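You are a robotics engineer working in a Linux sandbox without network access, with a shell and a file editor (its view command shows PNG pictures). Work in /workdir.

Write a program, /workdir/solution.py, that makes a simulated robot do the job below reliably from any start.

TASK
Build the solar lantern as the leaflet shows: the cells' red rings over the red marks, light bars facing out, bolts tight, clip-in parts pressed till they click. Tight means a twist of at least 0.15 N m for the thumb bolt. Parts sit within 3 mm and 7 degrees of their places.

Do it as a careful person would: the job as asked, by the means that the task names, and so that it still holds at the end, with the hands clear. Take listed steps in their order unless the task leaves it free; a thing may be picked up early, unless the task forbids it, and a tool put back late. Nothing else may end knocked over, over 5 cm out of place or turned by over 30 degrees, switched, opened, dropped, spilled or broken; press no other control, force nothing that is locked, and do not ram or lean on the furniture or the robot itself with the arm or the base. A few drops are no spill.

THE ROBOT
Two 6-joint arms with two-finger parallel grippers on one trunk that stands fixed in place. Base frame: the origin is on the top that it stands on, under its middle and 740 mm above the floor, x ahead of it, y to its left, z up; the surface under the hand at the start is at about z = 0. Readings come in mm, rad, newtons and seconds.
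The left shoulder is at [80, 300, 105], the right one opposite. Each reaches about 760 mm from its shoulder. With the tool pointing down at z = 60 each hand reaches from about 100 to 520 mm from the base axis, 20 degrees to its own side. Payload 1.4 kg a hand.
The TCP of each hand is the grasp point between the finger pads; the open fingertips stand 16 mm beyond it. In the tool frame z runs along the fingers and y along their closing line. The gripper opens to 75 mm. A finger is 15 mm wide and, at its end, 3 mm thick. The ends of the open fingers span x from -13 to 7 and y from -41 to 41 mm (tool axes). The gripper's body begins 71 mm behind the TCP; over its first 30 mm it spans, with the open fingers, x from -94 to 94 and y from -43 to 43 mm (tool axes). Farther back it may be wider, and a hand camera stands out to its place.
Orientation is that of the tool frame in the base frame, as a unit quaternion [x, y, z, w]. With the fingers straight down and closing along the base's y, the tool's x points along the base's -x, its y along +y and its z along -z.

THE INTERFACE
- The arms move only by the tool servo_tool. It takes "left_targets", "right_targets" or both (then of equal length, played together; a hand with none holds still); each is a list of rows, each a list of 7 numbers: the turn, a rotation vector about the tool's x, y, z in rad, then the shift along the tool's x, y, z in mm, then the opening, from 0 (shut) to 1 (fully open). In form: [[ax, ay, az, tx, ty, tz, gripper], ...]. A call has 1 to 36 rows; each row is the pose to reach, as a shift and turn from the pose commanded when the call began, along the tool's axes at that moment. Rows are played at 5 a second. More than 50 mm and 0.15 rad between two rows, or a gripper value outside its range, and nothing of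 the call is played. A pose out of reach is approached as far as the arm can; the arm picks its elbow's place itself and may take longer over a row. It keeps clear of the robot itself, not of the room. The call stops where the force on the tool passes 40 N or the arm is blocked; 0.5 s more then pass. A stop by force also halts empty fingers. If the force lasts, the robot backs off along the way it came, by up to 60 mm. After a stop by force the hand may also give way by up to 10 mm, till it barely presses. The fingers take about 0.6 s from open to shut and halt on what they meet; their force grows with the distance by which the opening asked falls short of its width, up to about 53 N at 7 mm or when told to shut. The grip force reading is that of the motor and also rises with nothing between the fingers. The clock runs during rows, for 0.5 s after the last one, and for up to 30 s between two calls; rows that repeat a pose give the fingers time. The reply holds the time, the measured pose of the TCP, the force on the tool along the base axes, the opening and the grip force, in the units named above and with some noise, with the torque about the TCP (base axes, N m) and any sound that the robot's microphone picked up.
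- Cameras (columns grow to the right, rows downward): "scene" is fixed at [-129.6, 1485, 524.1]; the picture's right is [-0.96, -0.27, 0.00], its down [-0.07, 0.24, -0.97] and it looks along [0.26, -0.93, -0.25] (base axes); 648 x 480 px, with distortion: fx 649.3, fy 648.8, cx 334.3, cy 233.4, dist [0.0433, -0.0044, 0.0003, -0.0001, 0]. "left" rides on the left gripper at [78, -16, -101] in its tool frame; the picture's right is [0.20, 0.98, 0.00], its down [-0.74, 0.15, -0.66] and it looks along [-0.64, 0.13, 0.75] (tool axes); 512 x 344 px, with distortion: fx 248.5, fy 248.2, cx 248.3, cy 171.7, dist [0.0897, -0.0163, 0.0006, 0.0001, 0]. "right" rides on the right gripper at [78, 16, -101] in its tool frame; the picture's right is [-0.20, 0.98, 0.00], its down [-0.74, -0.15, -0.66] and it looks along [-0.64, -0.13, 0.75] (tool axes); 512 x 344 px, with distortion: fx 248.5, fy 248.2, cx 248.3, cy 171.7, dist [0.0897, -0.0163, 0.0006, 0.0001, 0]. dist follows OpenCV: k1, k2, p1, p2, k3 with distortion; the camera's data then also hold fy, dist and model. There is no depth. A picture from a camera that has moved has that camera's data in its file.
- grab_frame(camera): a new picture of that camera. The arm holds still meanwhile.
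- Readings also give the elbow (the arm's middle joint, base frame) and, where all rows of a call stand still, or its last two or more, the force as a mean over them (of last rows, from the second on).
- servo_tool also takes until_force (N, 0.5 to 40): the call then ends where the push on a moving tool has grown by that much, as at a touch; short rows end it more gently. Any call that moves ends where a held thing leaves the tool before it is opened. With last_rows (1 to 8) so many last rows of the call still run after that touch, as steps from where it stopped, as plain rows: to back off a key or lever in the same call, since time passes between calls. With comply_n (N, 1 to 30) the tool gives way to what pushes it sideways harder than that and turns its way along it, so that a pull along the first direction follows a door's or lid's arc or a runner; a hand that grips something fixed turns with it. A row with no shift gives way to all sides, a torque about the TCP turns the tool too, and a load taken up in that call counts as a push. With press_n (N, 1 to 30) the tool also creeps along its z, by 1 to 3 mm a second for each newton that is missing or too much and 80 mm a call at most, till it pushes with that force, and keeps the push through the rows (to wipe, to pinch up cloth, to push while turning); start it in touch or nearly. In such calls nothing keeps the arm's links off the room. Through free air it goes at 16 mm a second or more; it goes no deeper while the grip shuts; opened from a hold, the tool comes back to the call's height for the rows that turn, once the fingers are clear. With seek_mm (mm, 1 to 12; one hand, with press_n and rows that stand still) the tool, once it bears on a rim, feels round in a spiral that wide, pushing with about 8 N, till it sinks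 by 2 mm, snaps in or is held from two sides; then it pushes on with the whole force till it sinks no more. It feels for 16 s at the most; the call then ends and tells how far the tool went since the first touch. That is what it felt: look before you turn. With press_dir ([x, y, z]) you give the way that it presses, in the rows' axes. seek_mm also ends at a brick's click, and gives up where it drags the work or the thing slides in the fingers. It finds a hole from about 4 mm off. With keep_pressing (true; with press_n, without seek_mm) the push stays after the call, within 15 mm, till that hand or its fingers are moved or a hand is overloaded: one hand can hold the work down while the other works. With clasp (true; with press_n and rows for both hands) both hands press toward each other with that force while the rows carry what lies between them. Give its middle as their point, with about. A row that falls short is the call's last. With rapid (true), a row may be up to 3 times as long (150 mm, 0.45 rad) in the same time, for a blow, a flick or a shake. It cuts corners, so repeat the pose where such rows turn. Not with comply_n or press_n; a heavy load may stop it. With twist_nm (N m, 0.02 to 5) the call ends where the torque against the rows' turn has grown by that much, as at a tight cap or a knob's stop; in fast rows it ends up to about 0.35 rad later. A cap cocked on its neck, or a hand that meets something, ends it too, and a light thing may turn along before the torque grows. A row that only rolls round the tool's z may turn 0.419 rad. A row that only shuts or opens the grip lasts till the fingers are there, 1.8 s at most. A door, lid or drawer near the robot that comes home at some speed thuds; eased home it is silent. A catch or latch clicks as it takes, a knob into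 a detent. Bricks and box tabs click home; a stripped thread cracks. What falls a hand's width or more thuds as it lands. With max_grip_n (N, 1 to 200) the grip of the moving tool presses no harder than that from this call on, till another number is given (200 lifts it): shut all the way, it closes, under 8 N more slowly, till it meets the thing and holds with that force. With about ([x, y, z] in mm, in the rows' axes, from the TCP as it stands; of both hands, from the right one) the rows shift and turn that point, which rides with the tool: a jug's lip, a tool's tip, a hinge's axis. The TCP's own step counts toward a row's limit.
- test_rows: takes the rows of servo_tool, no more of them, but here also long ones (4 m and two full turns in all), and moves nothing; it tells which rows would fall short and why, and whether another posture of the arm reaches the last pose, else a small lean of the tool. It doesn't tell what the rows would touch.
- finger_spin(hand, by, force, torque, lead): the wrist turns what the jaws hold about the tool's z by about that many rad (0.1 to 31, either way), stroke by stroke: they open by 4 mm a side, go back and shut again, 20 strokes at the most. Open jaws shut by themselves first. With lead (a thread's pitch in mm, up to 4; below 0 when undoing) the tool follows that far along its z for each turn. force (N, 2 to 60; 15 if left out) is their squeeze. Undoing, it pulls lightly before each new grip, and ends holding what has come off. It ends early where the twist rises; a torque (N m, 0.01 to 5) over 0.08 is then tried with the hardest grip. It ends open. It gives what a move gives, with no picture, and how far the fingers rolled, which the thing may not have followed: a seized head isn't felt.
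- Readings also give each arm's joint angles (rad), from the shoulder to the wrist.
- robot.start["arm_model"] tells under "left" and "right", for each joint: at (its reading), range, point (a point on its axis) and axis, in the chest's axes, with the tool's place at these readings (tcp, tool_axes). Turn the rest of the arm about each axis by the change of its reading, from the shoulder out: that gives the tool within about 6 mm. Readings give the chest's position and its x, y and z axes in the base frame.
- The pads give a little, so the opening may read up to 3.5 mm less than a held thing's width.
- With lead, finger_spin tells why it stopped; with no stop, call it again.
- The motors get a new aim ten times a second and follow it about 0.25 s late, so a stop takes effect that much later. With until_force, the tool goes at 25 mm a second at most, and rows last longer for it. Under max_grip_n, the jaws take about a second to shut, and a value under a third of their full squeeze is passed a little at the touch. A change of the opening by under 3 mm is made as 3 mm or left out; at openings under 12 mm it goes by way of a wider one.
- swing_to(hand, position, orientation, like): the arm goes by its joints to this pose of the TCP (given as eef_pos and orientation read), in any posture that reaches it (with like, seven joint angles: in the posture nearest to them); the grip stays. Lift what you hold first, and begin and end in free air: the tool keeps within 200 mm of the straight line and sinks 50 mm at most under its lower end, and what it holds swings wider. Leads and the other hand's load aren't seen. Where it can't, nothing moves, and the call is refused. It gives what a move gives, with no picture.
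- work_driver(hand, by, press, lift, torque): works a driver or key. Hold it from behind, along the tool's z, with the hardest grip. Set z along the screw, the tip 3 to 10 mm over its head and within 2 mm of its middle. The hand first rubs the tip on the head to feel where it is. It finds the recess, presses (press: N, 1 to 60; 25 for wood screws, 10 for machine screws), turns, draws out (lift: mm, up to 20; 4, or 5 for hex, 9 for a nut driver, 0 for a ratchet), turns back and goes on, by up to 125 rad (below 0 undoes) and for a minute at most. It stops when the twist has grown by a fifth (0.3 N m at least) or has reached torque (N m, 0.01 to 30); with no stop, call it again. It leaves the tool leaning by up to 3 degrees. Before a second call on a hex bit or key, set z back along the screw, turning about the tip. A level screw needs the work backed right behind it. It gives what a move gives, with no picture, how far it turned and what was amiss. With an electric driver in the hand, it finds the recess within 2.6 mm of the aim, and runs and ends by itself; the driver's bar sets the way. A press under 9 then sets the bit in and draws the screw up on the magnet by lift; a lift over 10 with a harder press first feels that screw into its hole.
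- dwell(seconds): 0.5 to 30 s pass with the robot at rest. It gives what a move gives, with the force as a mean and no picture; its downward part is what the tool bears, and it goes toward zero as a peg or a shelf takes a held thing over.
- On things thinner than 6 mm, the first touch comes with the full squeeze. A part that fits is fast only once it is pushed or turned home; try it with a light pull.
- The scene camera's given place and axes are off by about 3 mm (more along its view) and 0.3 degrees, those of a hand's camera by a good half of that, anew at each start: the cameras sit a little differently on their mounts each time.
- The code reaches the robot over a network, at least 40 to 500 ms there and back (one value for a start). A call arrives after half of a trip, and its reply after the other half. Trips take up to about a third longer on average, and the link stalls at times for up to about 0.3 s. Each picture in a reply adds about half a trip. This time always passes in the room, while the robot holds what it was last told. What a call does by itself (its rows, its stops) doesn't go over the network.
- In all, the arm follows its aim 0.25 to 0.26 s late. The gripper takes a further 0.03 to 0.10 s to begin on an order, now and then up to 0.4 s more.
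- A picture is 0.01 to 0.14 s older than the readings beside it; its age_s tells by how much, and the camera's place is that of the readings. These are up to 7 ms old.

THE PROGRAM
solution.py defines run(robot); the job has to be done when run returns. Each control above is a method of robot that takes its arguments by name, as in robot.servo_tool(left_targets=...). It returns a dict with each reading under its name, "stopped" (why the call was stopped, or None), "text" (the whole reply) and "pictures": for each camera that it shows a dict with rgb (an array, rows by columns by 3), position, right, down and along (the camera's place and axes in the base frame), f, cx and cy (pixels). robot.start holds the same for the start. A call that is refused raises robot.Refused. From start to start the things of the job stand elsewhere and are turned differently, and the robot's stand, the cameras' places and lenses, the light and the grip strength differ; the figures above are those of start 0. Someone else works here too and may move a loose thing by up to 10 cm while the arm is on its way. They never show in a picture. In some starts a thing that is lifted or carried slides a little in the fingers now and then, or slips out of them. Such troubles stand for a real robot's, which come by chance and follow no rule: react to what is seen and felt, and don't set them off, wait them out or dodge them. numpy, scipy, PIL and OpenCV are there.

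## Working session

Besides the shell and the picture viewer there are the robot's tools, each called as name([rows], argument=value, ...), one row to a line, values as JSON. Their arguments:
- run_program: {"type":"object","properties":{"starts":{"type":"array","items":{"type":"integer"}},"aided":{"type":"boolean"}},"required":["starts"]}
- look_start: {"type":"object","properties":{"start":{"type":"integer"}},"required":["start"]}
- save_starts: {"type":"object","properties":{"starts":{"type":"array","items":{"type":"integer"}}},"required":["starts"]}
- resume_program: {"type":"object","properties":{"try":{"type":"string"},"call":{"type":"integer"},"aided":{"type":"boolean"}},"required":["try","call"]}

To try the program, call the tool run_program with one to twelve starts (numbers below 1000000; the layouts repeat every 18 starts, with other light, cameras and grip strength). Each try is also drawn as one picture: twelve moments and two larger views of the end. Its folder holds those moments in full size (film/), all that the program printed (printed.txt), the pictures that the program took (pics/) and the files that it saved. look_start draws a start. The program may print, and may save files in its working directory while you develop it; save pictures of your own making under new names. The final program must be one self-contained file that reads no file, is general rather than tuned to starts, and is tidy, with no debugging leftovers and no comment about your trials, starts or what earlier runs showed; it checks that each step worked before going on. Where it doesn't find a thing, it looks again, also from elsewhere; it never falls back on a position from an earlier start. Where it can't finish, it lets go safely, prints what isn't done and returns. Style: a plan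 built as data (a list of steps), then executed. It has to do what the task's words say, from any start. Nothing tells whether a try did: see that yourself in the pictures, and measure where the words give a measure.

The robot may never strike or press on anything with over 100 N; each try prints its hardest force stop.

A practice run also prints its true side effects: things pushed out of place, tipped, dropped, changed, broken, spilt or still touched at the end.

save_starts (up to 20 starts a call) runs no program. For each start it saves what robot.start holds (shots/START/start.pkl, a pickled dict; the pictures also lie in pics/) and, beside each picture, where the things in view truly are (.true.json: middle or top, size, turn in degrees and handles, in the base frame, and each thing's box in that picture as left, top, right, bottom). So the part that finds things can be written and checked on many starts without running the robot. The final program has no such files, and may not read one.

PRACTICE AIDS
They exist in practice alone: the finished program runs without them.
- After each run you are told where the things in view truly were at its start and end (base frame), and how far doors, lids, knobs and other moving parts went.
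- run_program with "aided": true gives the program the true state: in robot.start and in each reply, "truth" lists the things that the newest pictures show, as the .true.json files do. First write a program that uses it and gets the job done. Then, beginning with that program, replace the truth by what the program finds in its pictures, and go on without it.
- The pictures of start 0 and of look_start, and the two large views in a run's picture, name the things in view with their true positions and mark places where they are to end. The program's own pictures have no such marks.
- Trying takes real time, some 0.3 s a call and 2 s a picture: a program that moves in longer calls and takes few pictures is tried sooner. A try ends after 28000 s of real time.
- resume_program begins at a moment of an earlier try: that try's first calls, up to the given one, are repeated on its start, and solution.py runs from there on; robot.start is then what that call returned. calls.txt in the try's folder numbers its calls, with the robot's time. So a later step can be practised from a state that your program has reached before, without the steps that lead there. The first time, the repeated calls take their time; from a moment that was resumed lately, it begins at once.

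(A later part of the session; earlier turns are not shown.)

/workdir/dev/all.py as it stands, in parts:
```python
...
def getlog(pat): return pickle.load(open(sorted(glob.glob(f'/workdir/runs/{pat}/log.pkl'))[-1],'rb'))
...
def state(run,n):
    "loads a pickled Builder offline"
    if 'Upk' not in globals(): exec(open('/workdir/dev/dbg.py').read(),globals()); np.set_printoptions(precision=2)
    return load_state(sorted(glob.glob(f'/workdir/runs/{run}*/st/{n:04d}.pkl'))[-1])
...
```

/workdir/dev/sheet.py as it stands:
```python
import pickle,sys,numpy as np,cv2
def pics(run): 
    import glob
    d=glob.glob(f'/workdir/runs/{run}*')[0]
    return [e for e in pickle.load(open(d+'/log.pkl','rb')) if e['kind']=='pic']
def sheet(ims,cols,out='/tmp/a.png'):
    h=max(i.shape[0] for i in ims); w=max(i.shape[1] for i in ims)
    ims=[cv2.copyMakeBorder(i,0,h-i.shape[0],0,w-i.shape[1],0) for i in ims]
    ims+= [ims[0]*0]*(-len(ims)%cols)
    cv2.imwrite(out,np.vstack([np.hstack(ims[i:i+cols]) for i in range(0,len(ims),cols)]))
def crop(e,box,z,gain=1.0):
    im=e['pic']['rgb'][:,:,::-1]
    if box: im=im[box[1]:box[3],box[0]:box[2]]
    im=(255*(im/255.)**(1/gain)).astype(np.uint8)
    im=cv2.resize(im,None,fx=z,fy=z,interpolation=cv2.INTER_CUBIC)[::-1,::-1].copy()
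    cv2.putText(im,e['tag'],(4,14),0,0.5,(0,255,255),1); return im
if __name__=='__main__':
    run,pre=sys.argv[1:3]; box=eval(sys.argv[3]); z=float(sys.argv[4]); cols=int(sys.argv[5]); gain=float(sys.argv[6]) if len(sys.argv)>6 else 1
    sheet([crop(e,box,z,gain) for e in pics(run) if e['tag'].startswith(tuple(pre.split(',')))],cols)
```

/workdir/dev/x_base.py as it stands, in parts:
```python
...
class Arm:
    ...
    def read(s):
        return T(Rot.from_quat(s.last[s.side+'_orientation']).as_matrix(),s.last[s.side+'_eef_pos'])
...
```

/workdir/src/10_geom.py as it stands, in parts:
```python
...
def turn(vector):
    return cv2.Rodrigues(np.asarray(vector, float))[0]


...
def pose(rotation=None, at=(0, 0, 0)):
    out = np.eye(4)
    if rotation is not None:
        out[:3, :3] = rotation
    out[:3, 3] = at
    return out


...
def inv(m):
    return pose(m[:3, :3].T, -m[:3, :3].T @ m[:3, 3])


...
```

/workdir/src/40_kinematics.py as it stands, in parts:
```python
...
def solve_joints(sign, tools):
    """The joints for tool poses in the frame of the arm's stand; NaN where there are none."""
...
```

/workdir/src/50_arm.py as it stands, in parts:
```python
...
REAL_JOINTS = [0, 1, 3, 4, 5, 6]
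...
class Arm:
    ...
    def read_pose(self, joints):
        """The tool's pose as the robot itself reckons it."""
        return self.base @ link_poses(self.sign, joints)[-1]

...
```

```bash
cd /workdir; cat src/83_* src/85_* dev/dbg.py dev/x_run.py dev/mk.sh dev/all.py dev/ov.py dev/ed.py
```

```text
# ---------------------------------------------------------------- fitting a held part

class Fitting:
    """A held part on its way into its seat. Heights are those of the part over its seat."""

    def __init__(self, builder, step, move):
        self.builder, self.step, self.move = builder, step, move
        self.arm, self.part = move.arm, move.arm.held
        wanted = (inv(builder.goal(step)) @ move.place.tool @ self.part.local)[:3, :3]
        self.twin = max(twins_of(step.kind), key=lambda twin: np.trace(twin[:3, :3].T @ wanted))

    def goal(self):
        return self.builder.goal(self.step) @ self.twin

    def tool(self, height, aside=(0, 0)):
        return shift(*aside, height) @ self.goal() @ inv(self.part.local)

    def offset(self):
        return self.part.pose()[:3, 3] - self.goal()[:3, 3]

    def tilt(self):
        return turn_of(self.part.pose()[:3, :3] @ self.goal()[:3, :3].T) / DEG

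    def tip(self):
        return apply(self.part.local, (0, 0, self.part.shape.low[2]))

    def sight(self, helper):
        """Looks at the part and at the lantern with both hands' cameras."""
        builder = self.builder
        for view in [helper] * bool(helper) + [builder.snap(self.arm)]:
            scores = builder.see_lantern(view, self.step), builder.see_held(view, self.part)
            dbg('sight', builder, view, [*builder.anchors(self.step), self.part], *scores, getattr(self.part, 'surprise', 0), self.offset(), self.tilt())

    def approach(self):
        builder, arm, step, part = self.builder, self.arm, self.step, self.part
        if not builder.travel(arm, arm.joints_for(self.tool(step.entry + 12))):
            raise Trouble('no way to the lantern')
        end = spread_over(part.shape.skin[part.shape.skin[:, 2] < part.shape.low[2] + 25], 20)
        points = np.vstack([apply(part.pose(), end), apply(raised(self.goal(), step.entry), end)])
        self.sight(builder.view_of(arm.other, points, pitch=30, unlike=[arm.camera.pose()[:3, 3]]))
        arm.slide_to(self.tool(step.entry + 3), 4)
        self.sight(builder.snap(arm.other))

    def peck(self, entry, aside, release):
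        arm = self.arm
        arm.slide_to(self.tool(entry + 2.5, aside), 3)
        arm.home_on(self.tool(entry + 2.5, aside), 0.6, 1)
        before = self.offset()
        arm.slide_to(self.tool(entry - 6, aside), 2, free=False)
        return before, self.offset()

    def insert(self):
        step, arm, release = self.step, self.arm, self.move.place.extra
        aside = np.zeros(2)
        for entry in [step.entry] + [5] * (step.kind == 'deck'):
            results = []
            for x, y in np.random.default_rng(0).uniform(-2.2, 2.2, (PECKS, 2)):
                before, after = self.peck(entry, aside + (x, y), release)
                results.append(np.r_[x, y, before, after])
            results = np.array(results)
            np.save(f'peck_{step.name}_{entry}.npy', results)
            best = results[:, 7] < min(entry - 1.5, results[:, 7].min() + 1) if len(results) else []
            aside = results[best, 5:7].mean(0) if any(best) else aside
            for attempt in range(12):
                before, after = self.peck(entry, aside + np.random.default_rng(attempt).normal(0, 0.1 * attempt, 2), release)
                dbg('peck', before, after)
                if after[2] < entry - 1.2:
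                    break
        if release < entry - 5:
            arm.slide_to(self.tool(release - 2, aside), 4, free=False)
            dbg('home', self.offset())

    def finish(self):
        builder, step, arm, part, move = self.builder, self.step, self.arm, self.part, self.move
        if move.place.extra == 0 and step.press:
            for force in (8, 16, step.press):
                builder.push(arm, force, self.tip())
            dbg('pressed', self.offset())
        host, seat = builder.placed[step.host]
        part.put(host, inv(seat) @ step.seat @ self.twin, spread_of(0.7, 0.7, 3, 2, 2, 2))
        builder.let_go(arm, move.place.opening, move.back)
        part.built = True
        builder.placed[step.name] = part, step.seat @ self.twin
        for again in range(1 + bool(move.place.extra > 0 and step.press)):
            if again:
                builder.poke(apply(part.pose(), (0, 0, part.shape.high[2])), step.press)
                part.loosen(spread_of(0.3, 0.3, 3, 1, 1, 1))
            for view in (builder.snap(arm), builder.snap(arm.other)):
                scores = builder.see_lantern(view, step), builder.eyes.observe(view, part, 0.38)
                dbg('after', builder, view, [*builder.anchors(step), part], *scores, twist_of(inv(self.goal()) @ part.pose()))
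class Builder(Hands):
    def __init__(self, robot):
        super().__init__(robot)
        self.foot = self.one('foot')
        self.placed = {'foot': (self.foot, UPRIGHT)}

    def goal(self, step):
        host, seat = self.placed[step.host]
        return host.pose() @ inv(seat) @ step.seat

    def anchors(self, step):
        names = dict.fromkeys(['foot', 'deck', 'roof', step.host])
        return [self.placed[name][0] for name in names if name in self.placed]

    def see_lantern(self, view, step):
        """Follows the lantern by the parts of it that matter for a step. Gives their scores."""
        self.foot.loosen(level_doubt(self.foot.pose(), 0.6, 0.02, 0.02, 0.5))
        return [self.eyes.observe(view, thing, 0.42) for thing in self.anchors(step)]

    def rate_sites(self, steps):
        """Poses for the foot, with the costs of doing the steps there."""
        lantern = self.family(self.foot)
        places = [(x, y) for x in range(150, 431, 28) for y in range(-180, 331, 34)]
        sites, costs = free_spots(self.room(*lantern), self.foot.shape, UPRIGHT, places, range(0, 360, 20))
        keep = np.argsort(costs + norm(sites[:, :2, 3] - (230, 0)) / 40)[:360]
        sites, costs = np.r_[[self.foot.pose()], sites[keep]], np.r_[0, costs[keep]]
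        scene = [(thing.shape, inv(self.foot.pose()) @ thing.pose()) for thing in lantern]
        gone, table = list(lantern), {}
        for step in steps:
            part = next((thing for thing in self.things if thing.kind == step.kind and thing not in gone), None)
            gone.append(part)
            if part.known and step.kind not in ('knob', 'core', 'globe', 'disc', 'pillar'):
                grasps, least = some_grasps(step.kind), np.inf
                pick = Pick(self.room(*gone), step.kind, part.pose(), self.lift_of(part))
                for arm in self.arms:
                    picks = end_costs(pick, arm, grasps)
                    if step.kind in ('stopper', 'handle'):
                        rest = lying(part.shape, LAYS.get(step.kind, part.looks.rests)[0])
                        picks = np.minimum(picks, REGRASP / 2 + table_grasps(arm, step.kind, grasps, rest))
                    least = np.minimum(least, spot_costs(arm, step.kind, grasps, grasps.cost + picks, sites, step.seat, scene,
                                                         step.entry + 12, min(step.drop, 16)))
                costs = costs + np.minimum(least, 40)
                table[step.name] = least
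            scene = scene + [(part.shape, step.seat)]
        return sites, costs, table

    def set_down(self, part, goal):
        """Moves a part to another place on the bench."""
        place = Place(self.room(*self.family(part)), part.kind, [goal], 22, 0)
        move = plan_move(self.arms, grasps_of(part.kind), self.pick_of(part), place)
        if not move:
            return False
        dbg('plan', 'shift ' + part.kind, move)
        self.take(part, move)
        self.lay_down(move, goal)
        return True

    def lay_down(self, move, goal):
        arm, part = move.arm, move.arm.held
        goal = min((goal @ twin for twin in twins_of(part.kind)),
                   key=lambda each: norm(turn_of((each @ inv(part.local))[:3, :3].T @ move.place.tool[:3, :3])))
        if not self.travel(arm, arm.joints_for(raised(goal @ inv(part.local), 22))):
            raise Setback(f'no way to lay the {part.kind} down')
        view = self.snap(arm)
        dbg('sight', self, view, [part], self.see_held(view, part))
        arm.slide_to(raised(goal @ inv(part.local), 4), 6)
        arm.slide_to(raised(goal @ inv(part.local), -1.5), 2, free=False)
        dbg('down', twist_of(inv(goal) @ part.pose()))
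        part.lay(settled(part.shape, part.pose()), 2, 3)
        self.let_go(arm, move.place.opening, move.back)
        self.check_on(self.snap(arm), part)

    def stand_foot(self, steps):
        sites, costs, _ = self.rate_sites(steps)
        costs[0] -= 4
        for row in np.argsort(costs)[:12]:
            if row == 0 or self.set_down(self.foot, sites[row]):
                return

    def relay(self, part, step):
        """Lays a part down elsewhere or on another face, so that a hand can take it the way that its step needs."""
        grasps, room = some_grasps(part.kind), self.room(part)
        pick, place = self.pick_of(part), Place(room, part.kind, [self.goal(step)], step.entry + 12, step.drop)
        picks, places = (np.array([grasps.cost + end_costs(end, arm, grasps) for arm in self.arms]) for end in (pick, place))
        lays = [lying(part.shape, way) for way in LAYS.get(part.kind, part.looks.rests[:1])]
        if any(self.set_down(part, goal) for goal in self.waystations(part, grasps, lays, picks, places, place)):
            return True
        onward = np.full(len(grasps.cost), np.inf)
        for lay in lays:
            last = table_grasps(self.arms[0], part.kind, grasps, settled(part.shape, lay)) + places.min(0)
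            onward = np.minimum(onward, table_grasps(self.arms[0], part.kind, grasps, lay) + last.min())
        now = settled(part.shape, pose(part.pose()[:3, :3]))
        onward[np.isfinite(picks).any(0)] = np.inf
        return any(self.set_down(part, goal) for goal in self.waystations(part, grasps, [now], picks, [grasps.cost + onward] * 2))

    def waystations(self, part, grasps, lays, picks, places, place=None):
        """Poses on the bench that suit both the grasps that bring a part and those that take it on, the best first."""
        room, options = self.room(part), []
        spots = [(x, y) for x in range(180, 461, 56) for y in range(-330, 451, 60)]
        for number, lay in enumerate(lays):
            frames, costs = free_spots(room, part.shape, lay, spots, range(0, 360, 30), 18)
            rows = np.argsort(costs + norm(frames[:, :2, 3] - part.middle()[:2]) / 300)[:360]
            frames, costs = frames[rows], costs[rows] + number
            for end, way in ((picks, lay), (places, settled(part.shape, lay))):
                costs += np.min([spot_costs(arm, part.kind, grasps, own, frames, way, [], 22)
                                 for arm, own in zip(self.arms, end)], 0)
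            options += [(cost, frame @ lay) for cost, frame in zip(costs, frames) if np.isfinite(cost)]
        for _, goal in sorted(options, key=lambda option: option[0])[:40]:
            pick = Pick(room, part.kind, settled(part.shape, goal), 22)
            onward = grasps._replace(cost=np.min(places, 0))
            if plan_move(self.arms, onward, pick, place):
                yield goal

    def plan_step(self, step):
        best = None, None
        for part in self.things:
            if part.kind == step.kind and part.known and not part.built:
                place = Place(self.room(part), step.kind, [self.goal(step)], step.entry + 12, step.drop)
                move = plan_move(self.arms, grasps_of(step.kind), self.pick_of(part), place, best[1].cost - 0.5 if best[1] else np.inf)
                best = (part, move) if move else best
        return best

    def recover(self):
        for thing in self.things:
            if not thing.known and thing.parent is None and not self.locate(thing):
                raise Trouble(f'the {thing.kind} is not to be found')

    def attempt(self, name, action, *arguments):
        for _ in range(6):
            try:
                self.recover()
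                return action(*arguments)
            except Setback as setback:
                say(f'{name}: {setback}')
                dbg('SETBACK', setback)
        raise Trouble(f'{name} failed')

    def fit_part(self, step):
        part, move = self.plan_step(step)
        for _ in range(3):
            if not move and self.relay(next(thing for thing in self.things if thing.kind == step.kind and not thing.built), step):
                part, move = self.plan_step(step)
        if not move:
            raise Trouble('no plan')
        dbg('plan', step.name, move)
        self.take(part, move)
        fitting = Fitting(self, step, move)
        fitting.approach()
        fitting.insert()
        fitting.finish()
import pickle,os,io,time
np.set_printoptions(precision=1,suppress=True,linewidth=200)
DBG={'n':0,'f':None,'robot':None,'t0':time.time()}
def fmt(x):
    if isinstance(x,np.ndarray): return str(np.r_[x[:3],x[3:]/DEG] if x.shape==(6,) and np.abs(x[3:]).max()<0.3 and DBG.get('tw') else x)
    if isinstance(x,(float,np.floating)): return f'{x:.2f}'
    if isinstance(x,(list,tuple)) and not hasattr(x,'_fields'): return '['+' '.join(map(fmt,x))+']'
    if isinstance(x,Move):
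        f=lambda o:f'lean {np.degrees(np.arccos(-o.tool[2,2])):.0f} x{o.extra:.0f} o{o.opening:.0f} c{o.cost:.1f}' if o else '-'
        return f'{x.arm.side} c{x.cost:.1f} w{x.width:.0f} | {f(x.pick)} | {f(x.place)}'
    if isinstance(x,Thing): return x.kind
    return str(x)
def dbg(tag,*a):
    n=len(DBG['robot'].log)-1+DBG['n'] if DBG['robot'] else 0
    DBG['tw']=tag in('pre','after','at','held')
    if a and isinstance(a[0],Bench):
        b,view,things=a[:3]; a=(view.arm.side[0],)+a[3:]
        os.makedirs('ov',exist_ok=True); cam=view.camera()
        P=[Outline(view.picture,cam,view.scene(t,b.things),0,3.0).pixels for t in things if t.known and view.share_in_sight(t.shape,t.pose())>0]
        np.savez_compressed(f'ov/{n:04d}_{view.arm.side[0]}_{tag}.npz',rgb=view.picture.rgb.astype(np.uint8),*P)
    with open('dbg.txt','a') as f: print(n,tag,*map(fmt,a),file=f)
class Rec:
    "logs every call"
    def __init__(s,robot): s.r=robot; s.start=robot.start; s.Refused=robot.Refused; s.log=[('start',{},robot.start)]; DBG['robot']=s
    def __getattr__(s,name):
        if name.startswith('__'): raise AttributeError(name)
        f=getattr(s.r,name)
        def g(**kw):
            try: r=f(**kw)
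            except s.Refused as e: s.log.append((name,kw,{'refused':str(e)})); dbg('REFUSED',name,e); raise
            s.log.append((name,kw,r))
            x=[l for l in r['text'].split('\n') if l and not l.startswith(('time','left_','right_','chest')) and 'joints allow' not in l]
            if x and name!='grab_frame': dbg('#',' | '.join(x)[:300])
            return r
        return g
    def save(s): pickle.dump(s.log,open('log.pkl','wb'))
class Pk(pickle.Pickler):
    def persistent_id(s,o):
        if isinstance(o,Rec): return ('robot',0)
        if isinstance(o,type) and globals().get(o.__name__) is o and o.__module__==Rec.__module__: return ('g',o.__name__)
        if isinstance(o,Shape):
            for k,v in SHAPES.items():
                if v is o: return ('shape',k)
        if isinstance(o,Looks):
            for k,v in LOOKS.items():
                if v is o: return ('looks',k)
class Upk(pickle.Unpickler):
    def persistent_load(s,p): return DBG['robot'] if p[0]=='robot' else globals()[p[1]] if p[0]=='g' else SHAPES[p[1]] if p[0]=='shape' else LOOKS[p[1]]
def keep_state(b,tag):
    n=len(DBG['robot'].log)-1+DBG['n']; os.makedirs('st',exist_ok=True)
    with open(f'st/{n:04d}.pkl','wb') as f: Pk(f).dump(b)
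    dbg('STATE',tag,f"t={time.time()-DBG['t0']:.0f}")
def load_state(path):
    DBG['n']=int(os.path.basename(path)[:4]); return Upk(open(path,'rb')).load()
RESUME='/workdir/runs/015_start0/st/0354.pkl'; UPTO=8; SKIP=(); PECKS=30
def run(robot):
    R=Rec(robot)
    try:
        if RESUME: b=load_state(RESUME)
        else: b=Builder(R); b.survey(); b.attempt('foot',b.stand_foot,PLAN); keep_state(b,'survey')
        for step in PLAN[:UPTO]:
            if step.name in b.placed or step.name in SKIP: continue
            b.attempt(step.name,b.fit_part,step); keep_state(b,step.name)
    except Trouble as e: say('TROUBLE',e); dbg('TROUBLE',e)
    finally: R.save()
#!/bin/bash
# builds solution.py from src and the given dev files
cd /workdir; python3 - "$@" <<'P'
import glob,sys
open('solution.py','w').write('\n\n'.join(open(f).read() for f in sorted(glob.glob('src/*.py'))+['dev/'+a+'.py' for a in sys.argv[1:]]))
P
python3 -m py_compile solution.py
import os; os.environ['OMP_NUM_THREADS']=os.environ['OPENBLAS_NUM_THREADS']='1'
import glob,pickle,sys,time,json
for f in sorted(glob.glob('/workdir/src/*.py')): exec(compile(open(f).read(),f,'exec'))
cv2.setNumThreads(1)
np.set_printoptions(precision=2,suppress=True,linewidth=170)
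sys.path.insert(0,'/workdir/dev')
from sheet import sheet
def getlog(pat): return pickle.load(open(sorted(glob.glob(f'/workdir/runs/{pat}/log.pkl'))[-1],'rb'))
def survey_log(s): return getlog(f'00[89]_start{s}' if s<14 else f'010_start{s}')
def truths(log):
    T={}
    for n,k,r in log:
        for x in r.get('truth') or []: T[(x['name'],tuple(x['centre']))]=x
    return list(T.values())
def overlay(view,things,z=2,box=None,gain=1.3,tag='',only=None):
    pic=view.picture; cam=view.camera(); P=[]
    for t in things:
        if t.known and (only is None or t in only) and view.share_in_sight(t.shape,t.pose())>0:
            P.append(Outline(pic,cam,view.scene(t,things),0,2.0).pixels)
    P=np.vstack(P) if P else np.zeros((0,2))
    if box is None: box=(0,0,512,290) if only is None or not len(P) else np.r_[np.maximum(P.min(0)-15,0),np.minimum(P.max(0)+15,pic.size)].astype(int)
    if z>50: z=min(z/(box[2]-box[0]),0.75*z/(box[3]-box[1]))
    im=(255*(pic.rgb[box[1]:box[3],box[0]:box[2],::-1]/255)**(1/gain)).astype(np.uint8)
    im=cv2.resize(im,None,fx=z,fy=z,interpolation=cv2.INTER_CUBIC)
    for p in P:
        q=(p-box[:2]+0.5)*z-0.5
        cv2.circle(im,tuple(int(v) for v in np.rint(q*16)),9,(255,0,255),-1,cv2.LINE_AA,4)
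    im=im[::-1,::-1].copy(); cv2.putText(im,tag,(4,14),0,0.5,(0,255,255),1); return im
class Stub: pass
def replay_survey(s):
    log=survey_log(s); R=Stub(); R.start=log[0][2]; B=Belief(); A={k:Arm(R,B,k) for k in('left','right')}; views=[]; A['left'].other,A['right'].other=A['right'],A['left']
    for n,k,r in log[1:]:
        if n=='grab_frame': views.append(View(A[k['camera']],r['pictures'][k['camera']]))
        else: [a.take_reading(r) for a in A.values()]
    return log,B,A,views
def compare(view,things,t,size=200,tag=''):
    "real crop beside rendered crop"
    pic=view.picture; cam=view.camera(); P=pic.project(apply(inv(cam)@t.pose(),t.shape.skin)); c=(P.min(0)+P.max(0))/2; h=(P.max(0)-P.min(0)).max()/2+6
    g=np.linspace(h,-h,size); px=np.stack(np.meshgrid(g,g),-1)+c
    real=lookup(pic.rgb,px,cv2.INTER_CUBIC); col=trace(view.scene(t,things),cam[:3,3],pic.rays(px)@cam[:3,:3].T)[1].reshape(size,size,3)
    im=np.clip(np.vstack([real,col])[...,::-1],0,255).astype(np.uint8).copy(); cv2.putText(im,tag,(2,12),0,0.45,(0,255,255),1); return im
def draw_map(C,things,tag='',z=3):
    C.distance(np.zeros((1,3))); h=C.heights
    im=np.zeros(h.shape+(3,),np.uint8); im[C.bare]=(80,80,20); im[h>0]=cv2.applyColorMap(np.clip(h,0,255).astype(np.uint8),cv2.COLORMAP_AUTUMN)[h>0]; im[h>160]=(200,200,200)
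    im=cv2.resize(im,None,fx=z,fy=z,interpolation=cv2.INTER_NEAREST)
    for t in things:
        if t.known:
            for p in apply(t.pose(),t.shape.skin):
                q=((p-GRID_LOW)/CELL+0.5)*z; im[int(np.clip(q[0],0,im.shape[0]-1)),int(np.clip(q[1],0,im.shape[1]-1))]=(255,255,0) if t.kind not in('handle','core','knob','stopper','disc','globe') else (255,0,255)
    im=im[::-1,::-1].copy(); cv2.putText(im,tag,(4,14),0,0.5,(0,255,255),1); return im
def state(run,n):
    "loads a pickled Builder offline"
    if 'Upk' not in globals(): exec(open('/workdir/dev/dbg.py').read(),globals()); np.set_printoptions(precision=2)
    return load_state(sorted(glob.glob(f'/workdir/runs/{run}*/st/{n:04d}.pkl'))[-1])
def why(end,arm,G):
    t,c=end.survey(arm,G); rows=np.flatnonzero(np.isfinite(c.min((1,2))))
    o=best_options(end,arm,G,rows,t,c) if len(rows) else []
    return {int(r):x.cost for r,x in zip(rows,o) if x.cost<np.inf},len(rows)
import sys,glob,numpy as np,cv2
sys.path.insert(0,'/workdir/dev')
from sheet import sheet
# usage: ov.py run first last [cols] [size] [plain|full]
run=sorted(glob.glob(f'/workdir/runs/{sys.argv[1]}*'))[-1]; a,b=int(sys.argv[2]),int(sys.argv[3]); cols=int(sys.argv[4]) if len(sys.argv)>4 else 5; S=int(sys.argv[5]) if len(sys.argv)>5 else 340
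opt=' '.join(sys.argv[6:]); ims=[]
for f in sorted(glob.glob(run+'/ov/*.npz')):
    name=f.split('/')[-1][:-4]
    if not a<=int(name[:4])<=b: continue
    if 'only=' in opt and not any(k in name for k in opt.split('only=')[1].split()[0].split(',')): continue
    d=np.load(f); rgb=d['rgb']; Ps=[d[k] for k in d.files if k!='rgb' and len(d[k])]
    P=Ps[-1] if Ps else np.array([[0,0],[511,343.]])
    c=(P.min(0)+P.max(0))/2; h=max((P.max(0)-P.min(0)).max()/2+25,55)
    if 'full' in opt: c=np.array([256,172.]); h=256
    z=S/(2*h); M=np.array([[-z,0,S/2+z*c[0]],[0,-z,S/2+z*c[1]]])
    im=cv2.warpAffine((255*(rgb[...,::-1]/255)**(1/1.3)).astype(np.uint8),M,(S,S),flags=cv2.INTER_CUBIC)
    for k,Q in enumerate(Ps if 'plain' not in opt else []):
        for p in Q@M[:,:2].T+M[:,2]: cv2.circle(im,tuple(int(v) for v in np.rint(p*16)),10,(255,0,255) if k==len(Ps)-1 else (255,255,0),-1,cv2.LINE_AA,4)
    cv2.putText(im,name,(4,14),0,0.5,(0,255,255),1); ims.append(im)
sheet(ims,cols)
def sub(f,a,b,c=1):
    f=f if '/' in f else __import__('glob').glob(f'/workdir/src/{f}*.py')[0]
    s=open(f).read(); assert a in s,(f,a); open(f,'w').write(s.replace(a,b) if c==0 else s.replace(a,b,c))
def between(f,a,b,new):
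    "replaces from the start of a up to (not including) b; b=None: to the end"
    f=f if '/' in f else __import__('glob').glob(f'/workdir/src/{f}*.py')[0]
    s=open(f).read(); i=s.index(a); j=len(s) if b is None else s.index(b,i+1); open(f,'w').write(s[:i]+new+s[j:])
```

```bash
cd /workdir; ls; ls start0 start0/pics shots | head -50; cat runs/016_start0/dbg.txt | cut -c1-200 | grep -v peck | head -120
```

```text
__pycache__
dev
pics
runs
shots
solution.py
src
start0
shots:
0
1
10
11
12
13
14
15
16
17
2
3
4
5
6
7
8
9

start0:
pics

start0/pics:
000_left.json
000_left.png
000_right.json
000_right.png
000_scene.json
000_scene.png
354 plan shift stopper left c6.5 w20 | lean 0 x0 o38 c2.0 | lean 0 x0 o32 c1.1
357 pre l [0.83] [0.  0.1 0.1 0.2 0.1 0. ]
360 at [-1.2 -0.2 -0.4 -0.1 -0.   0. ]
361 width 19.00 20
363 held l 0.76 10.36 [ 1.6  0.4  0.8  0.5 -2.6  0.4]
365 sight l 0.60
367 down [-0.4  0.6  0.4  0.   0.   0. ]
371 pre l [0.84] [ 0.  -0.2 -0.2  0.   0.1 -0. ]
371 plan shift stopper left c7.7 w20 | lean 36 x0 o38 c1.9 | lean 49 x0 o32 c1.9
373 pre l [0.82] [-0.   0.3  0.8  0.3  0.  -0. ]
378 at [-0.7  1.1 -2.2 -0.3 -0.   0.2]
379 width 18.80 20
381 held l 0.82 5.53 [-0.2 -0.2  2.  -0.2 -1.   0.2]
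383 sight l 0.61
385 down [-0.8  1.9  1.   0.  -0.   0. ]
389 pre l [0.66] [ 0.4  0.2  0.   0.  -0.   2.6]
389 plan port stopper left c5.3 w20 | lean 0 x0 o38 c0.6 | lean 0 x0 o32 c1.2
391 pre l [0.78] [-1.1 -0.8 -0.   0.  -0.  -0.6]
396 at [-1.2 -1.  -0.5  0.2 -0.3 -0.1]
397 width 19.00 20
399 held l 0.75 3.86 [-0.1  0.2 -0.   0.4  1.7 -0.6]
403 sight r [0.87 0.60] 0.57 9.34 [-0.2  0.8 19.9] [0.3 0.3 0.2]
403 sight l [0.48 0.78] 0.84 15.76 [-0.2  0.3 19.2] [ 1.1  0.5 -0.2]
406 sight r [0.86 0.58] None 15.76 [ 0.3 -0.   7.1] [0.2 0.4 0.6]
406 sight l [0.72 0.74] 0.80 4.80 [-1.3 -0.2  7.1] [1.1 0.9 0.2]
498 home [0.7 0.6 2.3]
499 pushed [-0.4 -0.2 -0.6] [ 1.9 -2.7 13.7]
500 let off [-1.  -0.8  0. ] [-1.3  0.5  4. ]
501 # heard: snap
501 pushed [-0.2 -0.6 -1.9] [ 0.4 -0.9 17.2]
502 let off [ 0.4  0.  -1.1] [-2.5  2.3  2. ]
503 pushed [-2.1 -0.5 -2. ] [ 0.3  0.  26.7]
504 let off [-0.7 -0.7 -0.3] [-0.5  1.2  4.2]
504 pressed [-0.7 -0.9  0.9]
509 after l [0.59 0.77] 0.87 [0.2 0.3 0.2 0.5 0.7 0.3]
509 after r [0.85 0.61] 0.71 [ 0.2  0.2  0.8  0.5 -1.   1. ]
509 STATE port stopper t=361
509 plan dimmer knob right c4.8 w15 | lean 6 x0 o33 c1.0 | lean 6 x0 o27 c1.1
511 pre r [0.81] [-0.9  0.2  0.  -0.1  0.  -4.4]
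516 at [ 0.5 -5.3 -0.8  1.5 -0.2 -0.2]
517 width 15.10 15.40
519 held r 0.81 6.71 [-0.1 -1.9  1.2  0.9  0.6 -0.1]
524 sight l [0.65 0.76] 0.83 17.55 [ 0.8 -0.1 31.1] [ 3.   0.7 -0.7]
524 sight r [0.47 0.66] 0.67 8.76 [ 0.3  0.7 31.1] [ 3.7  0.8 -0.7]
527 sight l [0.58 0.72] 0.72 38.64 [ 5.2 -4.1 18. ] [-9.1 -6.1  0.2]
527 sight r [0.40 0.62] 0.55 18.31 [ 6.8 -6.3 17.6] [-10.   -6.6  -0.3]
618 home [ 2.3 -3.5  3.6]
619 pushed [-0.3 -0.6 -1.9] [-0.5  0.6 11. ]
620 let off [ 0.4 -0.3  0.6] [2.  2.9 3.6]
621 pushed [-0.9 -0.7 -3.6] [-0.4 -0.  14.1]
622 let off [-0.6  0.1 -0.2] [2.9 1.8 3.8]
623 pushed [-2.  -1.4 -5.9] [-1.8 -0.9 23. ]
624 let off [ 0.1 -0.5 -1.2] [-0.7  0.6  6.3]
624 pressed [ 2.2 -4.3  2.8]
629 after r [0.48 0.61] 0.82 [ 0.1 -0.   1.5 -5.3  0.7  0. ]
629 after l [0.81 0.74] 0.66 [ 0.1 -0.6  2.2 -5.5  0.3  0.1]
629 STATE dimmer knob t=503
629 plan lamp core left c2.4 w29 | lean 12 x0 o47 c0.6 | lean 12 x0 o41 c0.6
632 pre l [0.86] [-0.3 -1.5  0.   0.  -0.  -0.3]
637 at [-0.3 -1.4 -1.   0.2 -0.   0.1]
638 width 28.70 29.40
640 held l 0.85 0.29 [-0.9 -0.1 -0.7 -0.1  0.4 -0.3]
644 sight r [0.81 0.70] 0.77 25.41 [-1.8 -0.9 23.8] [-0.2 -0.3  0.4]
644 sight l [None 0.85] 0.66 28.91 [-1.   0.1 22.4] [-0.1 -0.  -0.1]
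647 sight r [0.83 0.68] 0.74 2.67 [-0.5  0.1 16.1] [0.3 0.1 0.2]
647 sight l [None 0.86] 0.72 3.50 [-0.4 -0.2 15.7] [ 0.2  0.2 -0.3]
738 home [-0.  -0.9  1. ]
739 pushed [ 0.3  0.4 -0.7] [ 0.   0.1 11. ]
740 let off [0.3 0.2 0.1] [ 0.7 -1.1  2.4]
741 pushed [-0.4  0.6 -1.1] [-0.9  1.2 16.4]
742 let off [-0.3 -0.4  0. ] [ 1.2 -0.8  3.6]
743 pushed [-2.   2.5 -4. ] [-0.4 -0.1 25.6]
744 let off [-0.3  0.2 -0.4] [-1.6  0.6  4.1]
744 pressed [-0.3 -0.9  0.6]
749 after l [None 0.82] 0.78 [ 0.7 -0.2  1.1 -0.1 -0.5  0. ]
749 after r [0.72 0.68] 0.80 [ 0.5 -0.3  1.1 -0.3 -0.3  0.2]
749 STATE lamp core t=650
749 plan light bar 1 right c4.0 w12 | lean 18 x0 o30 c0.6 | lean 18 x8 o24 c1.7
752 pre r [0.90 0.50] [ 0.5  0.7  0.1 -0.1  0.  -0.5]
757 at [ 0.   0.2 -0.7 -0.1 -0.1  0. ]
758 width 10.90 12
760 held r 0.38 0.96 [ 0.   0.4 -0.1  0.2  0.  -0. ]
764 sight l [0.50 0.74 0.79] 0.42 2.39 [ 1.2  0.6 48.4] [ 0.2 -0.9 -1.1]
764 sight r [0.76 0.76 0.80] 0.44 11.73 [ 3.3 -0.  47.9] [ 0.6 -1.4 -1.5]
767 sight l [0.74 0.73 0.80] 0.50 5.42 [-0.7 -0.7 35.6] [-0.5  0.4  0. ]
767 sight r [0.77 0.73 0.80] 0.46 6.03 [-0.4 -0.2 35.2] [-0.2  0.1 -0.1]
858 home [ 1.5 -0.9  7.8]
863 after r [0.83 0.71 0.78] 0.41 [ 0.4 -1.1  1.6  2.9 -0.3  0.4]
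863 after l [0.70 0.71 0.76] 0.52 [ 0.5  0.1  0.1  0.8 -0.1  2.1]
863 poke right 0.90 10.00
868 touch [0.7 0.4 2.9]
869 pushed [-1.7 -1.7 -5.8] [-1.  -0.2 23.7]
870 let off [-0.8 -0.2 -0.6] [1.6 2.6 6.5]
873 after r [0.65 0.77 0.76] 0.54 [0.6 0.2 3.7 1.6 0.2 1.7]
873 after l [0.68 0.73 0.82] 0.58 [ 0.9  0.8  2.1  1.1 -0.7  1.3]
873 STATE light bar 1 t=794
```

View /workdir/start0/pics/000_scene.png

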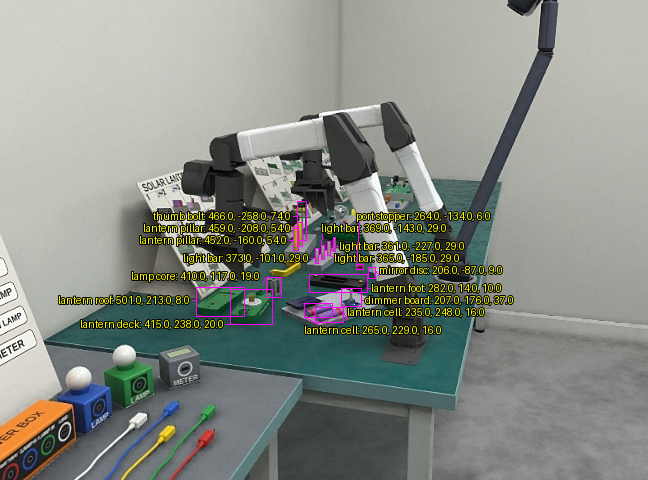

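```bash
cd /workdir; cat > /tmp/t.py <<'E'
exec(open('dev/all.py').read())
log=getlog('016_start0'); b=state('015',354)
aim={a.side:a.read_pose(a.aim) for a in b.arms}; A={a.side:a for a in b.arms}
for i,(n,k,r) in enumerate(log):
    if n=='swing_to': aim[k['hand']]=pose(Rotation.from_quat(k['orientation']).as_matrix(),k['position']); print(i+354,'swing',k['hand'])
    if n=='servo_tool':
        for s in A:
            if s+'_targets' in k:
                row=np.array(k[s+'_targets'][-1]); aim[s]=aim[s]@pose(turn(row[:3]),row[3:6])
                if s=='right' and (i+354<530 or 745<i+354<770):
                    q=solve_joints(1,inv(A[s].base)@aim[s]); j=np.array(r['right_joint angles'])[REAL_JOINTS]
                    print(i+354,len(k[s+'_targets']),np.degrees(j),np.degrees(q-j),r['right_contact_force'],r['right_gripper_width'],r['stopped'])
E
python3 /tmp/t.py
```

```text
355 11 [-25.78 -21.2  103.71  75.    88.12   0.  ] [ 0.74  0.64 -0.6   0.67  1.39  0.32] [0.9, 1.1, -1.1] 0.0 None
401 26 [ 74.6  -10.71 135.79   5.1  102.67 -38.67] [-0.59  0.49  0.21 -0.12 -1.77  0.44] [-0.7, -1.4, 1.0] 0.0 None
510 15 [76.72 20.51 96.77 53.97 90.13 -3.5 ] [ 0.06  0.82 -0.95  0.23 -1.66  0.56] [-0.3, -2.6, 0.1] 33.0 None
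512 4 [76.32 22.17 95.8  54.37 89.78  0.97] [-0.28  0.41 -0.43  0.45 -1.48  0.22] [-0.7, -2.6, -0.9] 33.0 None
513 4 [76.32 23.09 97.69 51.62 89.78  0.92] [-0.34  0.61  0.62 -0.52 -1.73 -0.07] [0.2, 0.5, 1.7] 33.0 None
514 2 [76.09 23.09 98.2  50.99 89.21  0.92] [-0.2   0.64  0.34 -0.24 -1.77 -0.3 ] [0.2, -0.2, 0.9] 33.0 None
515 2 [76.2  23.09 98.09 50.99 89.09  0.69] [ 0.13  0.72 -0.68  0.76 -1.67 -0.29] [0.0, -1.6, 0.1] 33.0 None
516 4 [76.09 23.32 98.72 50.08 90.7   0.4 ] [-0.1   0.85  0.24 -0.14 -0.77 -0.01] [-0.2, 0.5, 1.7] 33.0 None
517 4 [76.09 23.61 98.72 50.08 90.81  0.4 ] [-0.1   0.57  0.24 -0.14 -0.89 -0.01] [0.0, -0.1, 0.8] 15.1 None
518 5 [75.97 22.52 95.8  54.49 90.81  0.52] [-0.13 -0.47 -0.9   0.86 -0.89  0.05] [-0.7, 0.6, -1.4] 15.1 None
521 11 [ 47.9   33.12  69.33  73.4   82.51 -71.22] [-0.25  1.2  -0.28  0.45 -1.44 -0.64] [-2.8, -2.9, -2.0] 15.0 None
525 8 [ 49.27  35.41  69.5   72.71  87.09 -70.42] [ 0.12  1.21  0.28 -0.11 -0.72  0.09] [2.8, 1.6, 1.2] 15.0 None
528 23 [ 45.21  32.31  74.31  68.53  75.4  -74.08] [-0.37  0.07  0.34 -0.08 -1.7  -0.58] [2.2, 3.1, 0.0] 15.0 None
529 2 [ 45.09  32.31  74.31  68.58  75.17 -74.6 ] [-0.37  0.41 -0.59  0.65 -1.76 -0.55] [0.6, 0.6, -0.5] 15.0 None
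751 23 [ 34.78  13.41  97.98  52.6  100.1   40.28] [-0.4   1.42 -0.56  0.63 -1.12  0.39] [-2.8, -0.9, -1.8] 30.0 None
753 3 [ 34.21  14.09  98.38  51.62 101.81  40.79] [-0.31  1.32  0.65 -0.31 -0.5   0.12] [-1.1, -0.1, 1.1] 30.0 None
754 5 [ 33.52  16.21 100.9   46.93 100.61  39.88] [-0.34  1.35  0.71 -0.37 -1.35 -0.3 ] [-0.1, 0.3, 1.0] 30.0 None
755 2 [ 33.4   16.21 101.53  46.58 100.61  39.82] [-0.25  1.4   0.3  -0.17 -1.3  -0.4 ] [-0.2, 2.3, 0.7] 30.0 None
756 2 [ 33.52  16.27 101.3   46.81 100.61  39.82] [-0.34  1.42 -0.55  0.45 -1.26 -0.47] [-3.4, -3.7, -0.2] 30.0 None
757 4 [ 33.29  16.62 101.7   45.72 100.61  39.59] [-0.27  1.47  0.47 -0.23 -1.26 -0.24] [0.4, 0.6, 1.9] 30.0 None
758 4 [ 33.29  16.62 101.87  45.49 100.73  39.59] [-0.27  1.47  0.3   0.   -1.37 -0.24] [-0.2, 0.4, 2.2] 10.9 None
759 6 [ 33.17  14.9   95.51  53.51 100.73  39.42] [-0.23  0.19 -0.61  0.59 -1.37 -0.12] [0.1, 0.0, -1.1] 10.9 None
761 10 [50.82 25.5  69.61 65.6  95.23 20.  ] [-0.11  1.86 -1.45  1.26 -1.51 -0.36] [-2.2, -3.9, -1.4] 10.9 None
765 5 [50.71 26.53 70.82 64.8  94.19 18.91] [-0.25  1.48 -0.09  0.27 -1.56 -0.49] [-0.3, 0.2, 1.3] 10.9 None
768 4 [50.48 26.53 70.3  65.37 93.79 18.51] [-0.41 -0.03 -0.64  0.55 -1.35 -0.33] [-0.8, 0.2, -0.6] 10.9 None
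769 2 [50.31 26.18 70.87 64.57 94.6  18.68] [-0.42  0.29 -0.15  0.28 -0.46  0.28] [2.8, 3.4, 1.1] 10.9 None
```

```bash
cd /workdir; cat > /tmp/t.py <<'E'
exec(open('dev/all.py').read())
log=getlog('014_start0'); b=state('015',354)
A={a.side:a for a in b.arms}; aim={s:np.eye(4) for s in A}
cnt=0
for i,(n,k,r) in enumerate(log):
    if n=='swing_to': aim[k['hand']]=pose(Rotation.from_quat(k['orientation']).as_matrix(),k['position']); print(i,'swing',k['hand'], r.get('refused'))
    if n=='servo_tool':
        for s in A:
            if s+'_targets' in k:
                row=np.array(k[s+'_targets'][-1]); aim[s]=aim[s]@pose(turn(row[:3]),row[3:6])
                if s=='right' and i<360:
                    q=solve_joints(1,inv(A[s].base)@aim[s]); j=np.array(r['right_joint angles'])[REAL_JOINTS]
                    x=[l for l in r['text'].split('\n') if l and not l.startswith(('time','left_','right_','chest'))]
                    print(i,len(k[s+'_targets']),np.degrees(j).round(0),np.degrees(q-j),r['stopped'],[kk for kk in k if 'targ' not in kk],' '.join(x)[:150])
E
python3 /tmp/t.py | cut -c1-260 | head -70
```

```text
1 swing left None
3 swing right None
4 7 [ 1. -9. 94. 79. 90. -0.] [ 0.   -0.61  0.52 -0.4   0.22 -0.13] None [] right joints allow a turn about the tool's z of: [2.094, -2.094]
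20 15 [-42. -26. 107.  84.  87.  38.] [-0.29 -0.23  0.24  0.56 -0.48  0.4 ] None [] right joints allow a turn about the tool's z of: [1.222, -3.142]
22 6 [-14. -21. 107.  80.  86.  87.] [ 0.49  0.28 -0.51 -0.56 -0.21  0.54] None [] right joints allow a turn about the tool's z of: [0.349, -3.84]
24 12 [  3. -26. 107.  84.  87.  38.] [ 0.45 -0.34  0.31  0.39  0.24 -0.09] None [] right joints allow a turn about the tool's z of: [1.222, -2.967]
26 8 [35. -9. 98. 76. 88. 90.] [-0.02  0.43 -0.4  -0.57  0.14  0.12] None [] right joints allow a turn about the tool's z of: [0.349, -3.84]
28 13 [15.  2. 84. 79. 90.  0.] [-0.39  0.31 -0.2   0.12  0.22 -0.49] None [] right joints allow a turn about the tool's z of: [2.094, -2.094]
30 12 [ 39. -13.  99.  79.  92. -41.] [ 0.21 -0.54  0.54  0.21  0.31 -0.39] None [] right joints allow a turn about the tool's z of: [3.142, -1.222]
32 8 [  5. -32. 112.  86.  95. -81.] [-0.11 -0.47  0.5   0.55  0.68 -0.46] None [] right joints allow a turn about the tool's z of: [4.014, -0.524]
34 19 [-25. -19. 103.  76.  90.  -0.] [-0.24  0.15 -0.4  -0.34 -0.22  0.46] None [] right joints allow a turn about the tool's z of: [2.269, -2.269]
35 19 [50. 30. 83. 64. 89. 57.] [ 0.18  0.74 -0.9   0.15 -0.11  0.19] None [] right joints allow a turn about the tool's z of: [1.047, -3.142]
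37 3 [50. 31. 83. 64. 89. 57.] [ 0.22  0.94 -0.82  0.49  0.37  0.48] None [] right joints allow a turn about the tool's z of: [1.047, -3.142]
38 4 [50. 32. 85. 61. 89. 57.] [ 0.12  0.64  0.5  -0.49 -0.32  0.1 ] None [] right joints allow a turn about the tool's z of: [1.047, -3.142]
39 2 [50. 32. 86. 61. 89. 57.] [-0.07  0.58  0.24 -0.45 -0.33 -0.24] None [] right joints allow a turn about the tool's z of: [1.047, -3.142]
40 2 [50. 32. 85. 61. 89. 57.] [ 0.08 -0.45 -0.5  -0.23 -0.28  0.27] None [] right joints allow a turn about the tool's z of: [1.047, -3.142]
41 4 [50. 33. 86. 60. 89. 57.] [ 0.    0.48  0.39 -0.22  0.26  0.21] None [] right joints allow a turn about the tool's z of: [1.047, -3.142]
42 4 [50. 33. 86. 60. 89. 57.] [-0.11  0.48  0.27 -0.22  0.26  0.33] None ['max_grip_n'] right joints allow a turn about the tool's z of: [1.047, -3.142]
43 5 [49. 32. 83. 64. 90. 57.] [-0.01 -1.46 -1.14  0.95 -0.14 -0.15] None [] right joints allow a turn about the tool's z of: [1.047, -3.142]
44 22 [ 55.  42.  67.  70.  88. -64.] [ 0.24 -0.36 -0.82  0.43  0.4  -0.34] None [] right joints allow a turn about the tool's z of: [3.316, -0.873]
46 5 [ 55.  41.  72.  65.  89. -64.] [-0.14 -0.92  0.5  -0.73  1.23  0.04] None [] right joints allow a turn about the tool's z of: [3.316, -0.873]
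47 5 [ 55.  41.  73.  65.  89. -64.] [-0.03  0.88  0.53 -1.32  0.96 -0.55] None [] right joints allow a turn about the tool's z of: [3.316, -0.873]
48 1 [ 55.  41.  73.  65.  89. -64.] [-0.1   0.29  0.18 -0.44  0.39 -0.18] None [] right joints allow a turn about the tool's z of: [3.316, -0.873]
49 4 [ 55.  41.  73.  64.  89. -64.] [ 0.02  0.29  0.18 -0.27  0.22 -0.18] None ['max_grip_n'] right joints allow a turn about the tool's z of: [3.316, -0.873]
50 5 [ 55.  40.  69.  70.  89. -64.] [ 0.02 -0.78 -0.92  0.47  0.1  -0.18] None [] right joints allow a turn about the tool's z of: [3.316, -0.873]
59 25 [-25. -20. 103.  76.  89.   1.] [-0.13 -0.47  0.37  0.47 -0.04  0.7 ] None [] right joints allow a turn about the tool's z of: [2.269, -2.269]
61 20 [ 23.   8. 103.  46.  63. -53.] [ 0.17  0.5   0.26 -0.28 -0.51 -0.45] None [] right joints allow a turn about the tool's z of: [3.142, -1.047]
83 swing left None
92 16 [ 19.   8. 112.  61.  61.  13.] [ 0.01  1.02  0.34  0.18 -0.53  0.01] None [] right joints allow a turn about the tool's z of: [1.92, -2.443]
114 swing left None
125 9 [  8.  -8. 141.  18.  48.  42.] [-0.2   0.43  0.87 -0.83 -0.82  0.71] None [] right joints allow a turn about the tool's z of: [1.222, -2.967]
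153 5 [ 26. -17. 134.  33.  58.  70.] [ 0.06  0.53 -0.68  0.79 -0.52  0.33] None [] right joints allow a turn about the tool's z of: [0.698, -3.491]
173 13 [-26. -21. 104.  75.  88.  -0.] [ 0.62  0.68 -1.27  1.16  1.09  0.45] None [] right joints allow a turn about the tool's z of: [2.269, -2.269]
174 swing left None
202 19 [ 41.  14.  94.  38.  76. -14.] [ 0.09  1.28 -1.47  0.21 -1.09 -0.12] None [] right joints allow a turn about the tool's z of: [2.443, -1.745]
220 19 [-25. -20. 104.  75.  89.   1.] [ 0.37  0.49 -0.23  1.12  0.94  0.66] None [] right joints allow a turn about the tool's z of: [2.269, -2.269]
221 swing left None
233 25 [76. 21. 96. 54. 89. -3.] [-0.12  0.68 -1.25  0.41 -1.39 -0.06] None [] right joints allow a turn about the tool's z of: [2.094, -2.094]
235 3 [76. 22. 97. 54. 89. -4.] [-0.12  0.46 -0.19  0.39 -1.37 -0.18] None [] right joints allow a turn about the tool's z of: [2.094, -2.094]
236 4 [76. 23. 98. 51. 89. -4.] [-0.19  0.43 -0.2   0.42 -1.61 -0.18] None [] right joints allow a turn about the tool's z of: [2.094, -2.094]
237 2 [76. 23. 98. 51. 88. -4.] [-0.32  0.09 -0.73  0.85 -1.52 -0.21] None [] right joints allow a turn about the tool's z of: [2.094, -2.094]
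238 2 [76. 23. 98. 51. 90. -4.] [-0.21  0.21 -1.14  1.12 -0.73  0.01] None [] right joints allow a turn about the tool's z of: [2.094, -2.094]
239 5 [76. 23. 99. 50. 89. -4.] [-0.02  0.64 -0.38  0.48 -1.72  0.25] None [] right joints allow a turn about the tool's z of: [2.094, -2.094]
240 4 [76. 23. 99. 50. 89. -4.] [ 0.1   0.64 -0.38  0.48 -1.15  0.37] None ['max_grip_n'] right joints allow a turn about the tool's z of: [2.094, -2.094]
241 5 [76. 23. 96. 54. 89. -4.] [ 0.07 -0.55 -1.57  1.54 -1.2   0.01] None [] right joints allow a turn about the tool's z of: [2.094, -2.094]
243 11 [ 49.  33.  69.  73.  83. -72.] [-0.3   1.77 -2.11  1.83 -1.14 -0.32] None [] right joints allow a turn about the tool's z of: [3.491, -0.698]
247 7 [ 49.  34.  73.  69.  86. -71.] [-0.02  0.1  -0.05  0.14 -0.44  0.16] None [] right joints allow a turn about the tool's z of: [3.491, -0.698]
248 2 [ 49.  34.  73.  69.  85. -71.] [-0.04  0.2  -0.3   0.45 -1.02 -0.14] None [] right joints allow a turn about the tool's z of: [3.491, -0.698]
249 2 [ 49.  34.  73.  69.  85. -71.] [-0.19  0.28 -0.53  0.79 -1.5   0.17] None [] right joints allow a turn about the tool's z of: [3.491, -0.698]
250 2 [ 49.  34.  73.  70.  84. -71.] [-0.19  0.41 -0.77  0.7  -1.32 -0.43] None [] right joints allow a turn about the tool's z of: [3.491, -0.698]
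253 2 [ 50.  34.  72.  70.  89. -69.] [ 0.12  1.16 -1.03  1.06 -0.55 -0.06] None [] right joints allow a turn about the tool's z of: [3.316, -0.698]
254 2 [ 50.  35.  72.  71.  88. -70.] [ 0.16  1.13 -1.01  1.02 -1.13 -0.29] None [] right joints allow a turn about the tool's z of: [3.316, -0.698]
255 2 [ 50.  35.  72.  71.  88. -70.] [ 0.11  1.1  -0.99  0.98 -1.36 -0.54] None [] right joints allow a turn about the tool's z of: [3.316, -0.698]
256 7 [ 50.  34.  73.  69.  88. -70.] [-0.    1.17  0.8  -0.71 -1.47 -0.44] None [] right joints allow a turn about the tool's z of: [3.316, -0.698]
257 5 [ 50.  32.  76.  66.  88. -70.] [ 0.17  3.   -2.06  2.1  -1.76 -0.39] None ['press_n', 'seek_mm', 'press_dir'] right joints allow a turn about the tool's z of: [3.316, -0.698] the right tool went since the first touch: [0.4, -0.3, 0.0]
258 8 [ 50.  34.  76.  66.  88. -70.] [ 0.32  8.53  2.71  2.12 -6.82  0.23] None [] right joints allow a turn about the tool's z of: [3.316, -0.698]
259 3 [ 50.  33.  76.  66.  88. -70.] [ 0.21  4.69 -0.99  2.24 -2.91 -0.12] None [] right joints allow a turn about the tool's z of: [3.316, -0.698]
260 1 [ 50.  33.  76.  66.  88. -70.] [ 0.28  3.55 -1.73  2.05 -2.24 -0.29] None [] right joints allow a turn about the tool's z of: [3.491, -0.698]
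261 4 [ 50.  34.  77.  66.  87. -70.] [ 0.28  2.46 -2.65  2.57 -1.44 -0.18] None ['max_grip_n'] right joints allow a turn about the tool's z of: [3.491, -0.698]
262 5 [ 50.  34.  72.  72.  87. -71.] [ 0.11  2.06 -4.33  3.43 -1.31 -0.29] None [] right joints allow a turn about the tool's z of: [3.491, -0.698]
265 swing right None
266 25 [-25. -20. 103.  76.  90.   1.] [-0.39 -0.45  0.55  0.31  0.19  0.2 ] None [] right joints allow a turn about the tool's z of: [2.269, -2.269]
277 11 [ 19.   9. 112.  61.  60.  13.] [ 0.44  0.4   0.37 -0.69 -0.46  0.45] None [] right joints allow a turn about the tool's z of: [1.92, -2.443]
```

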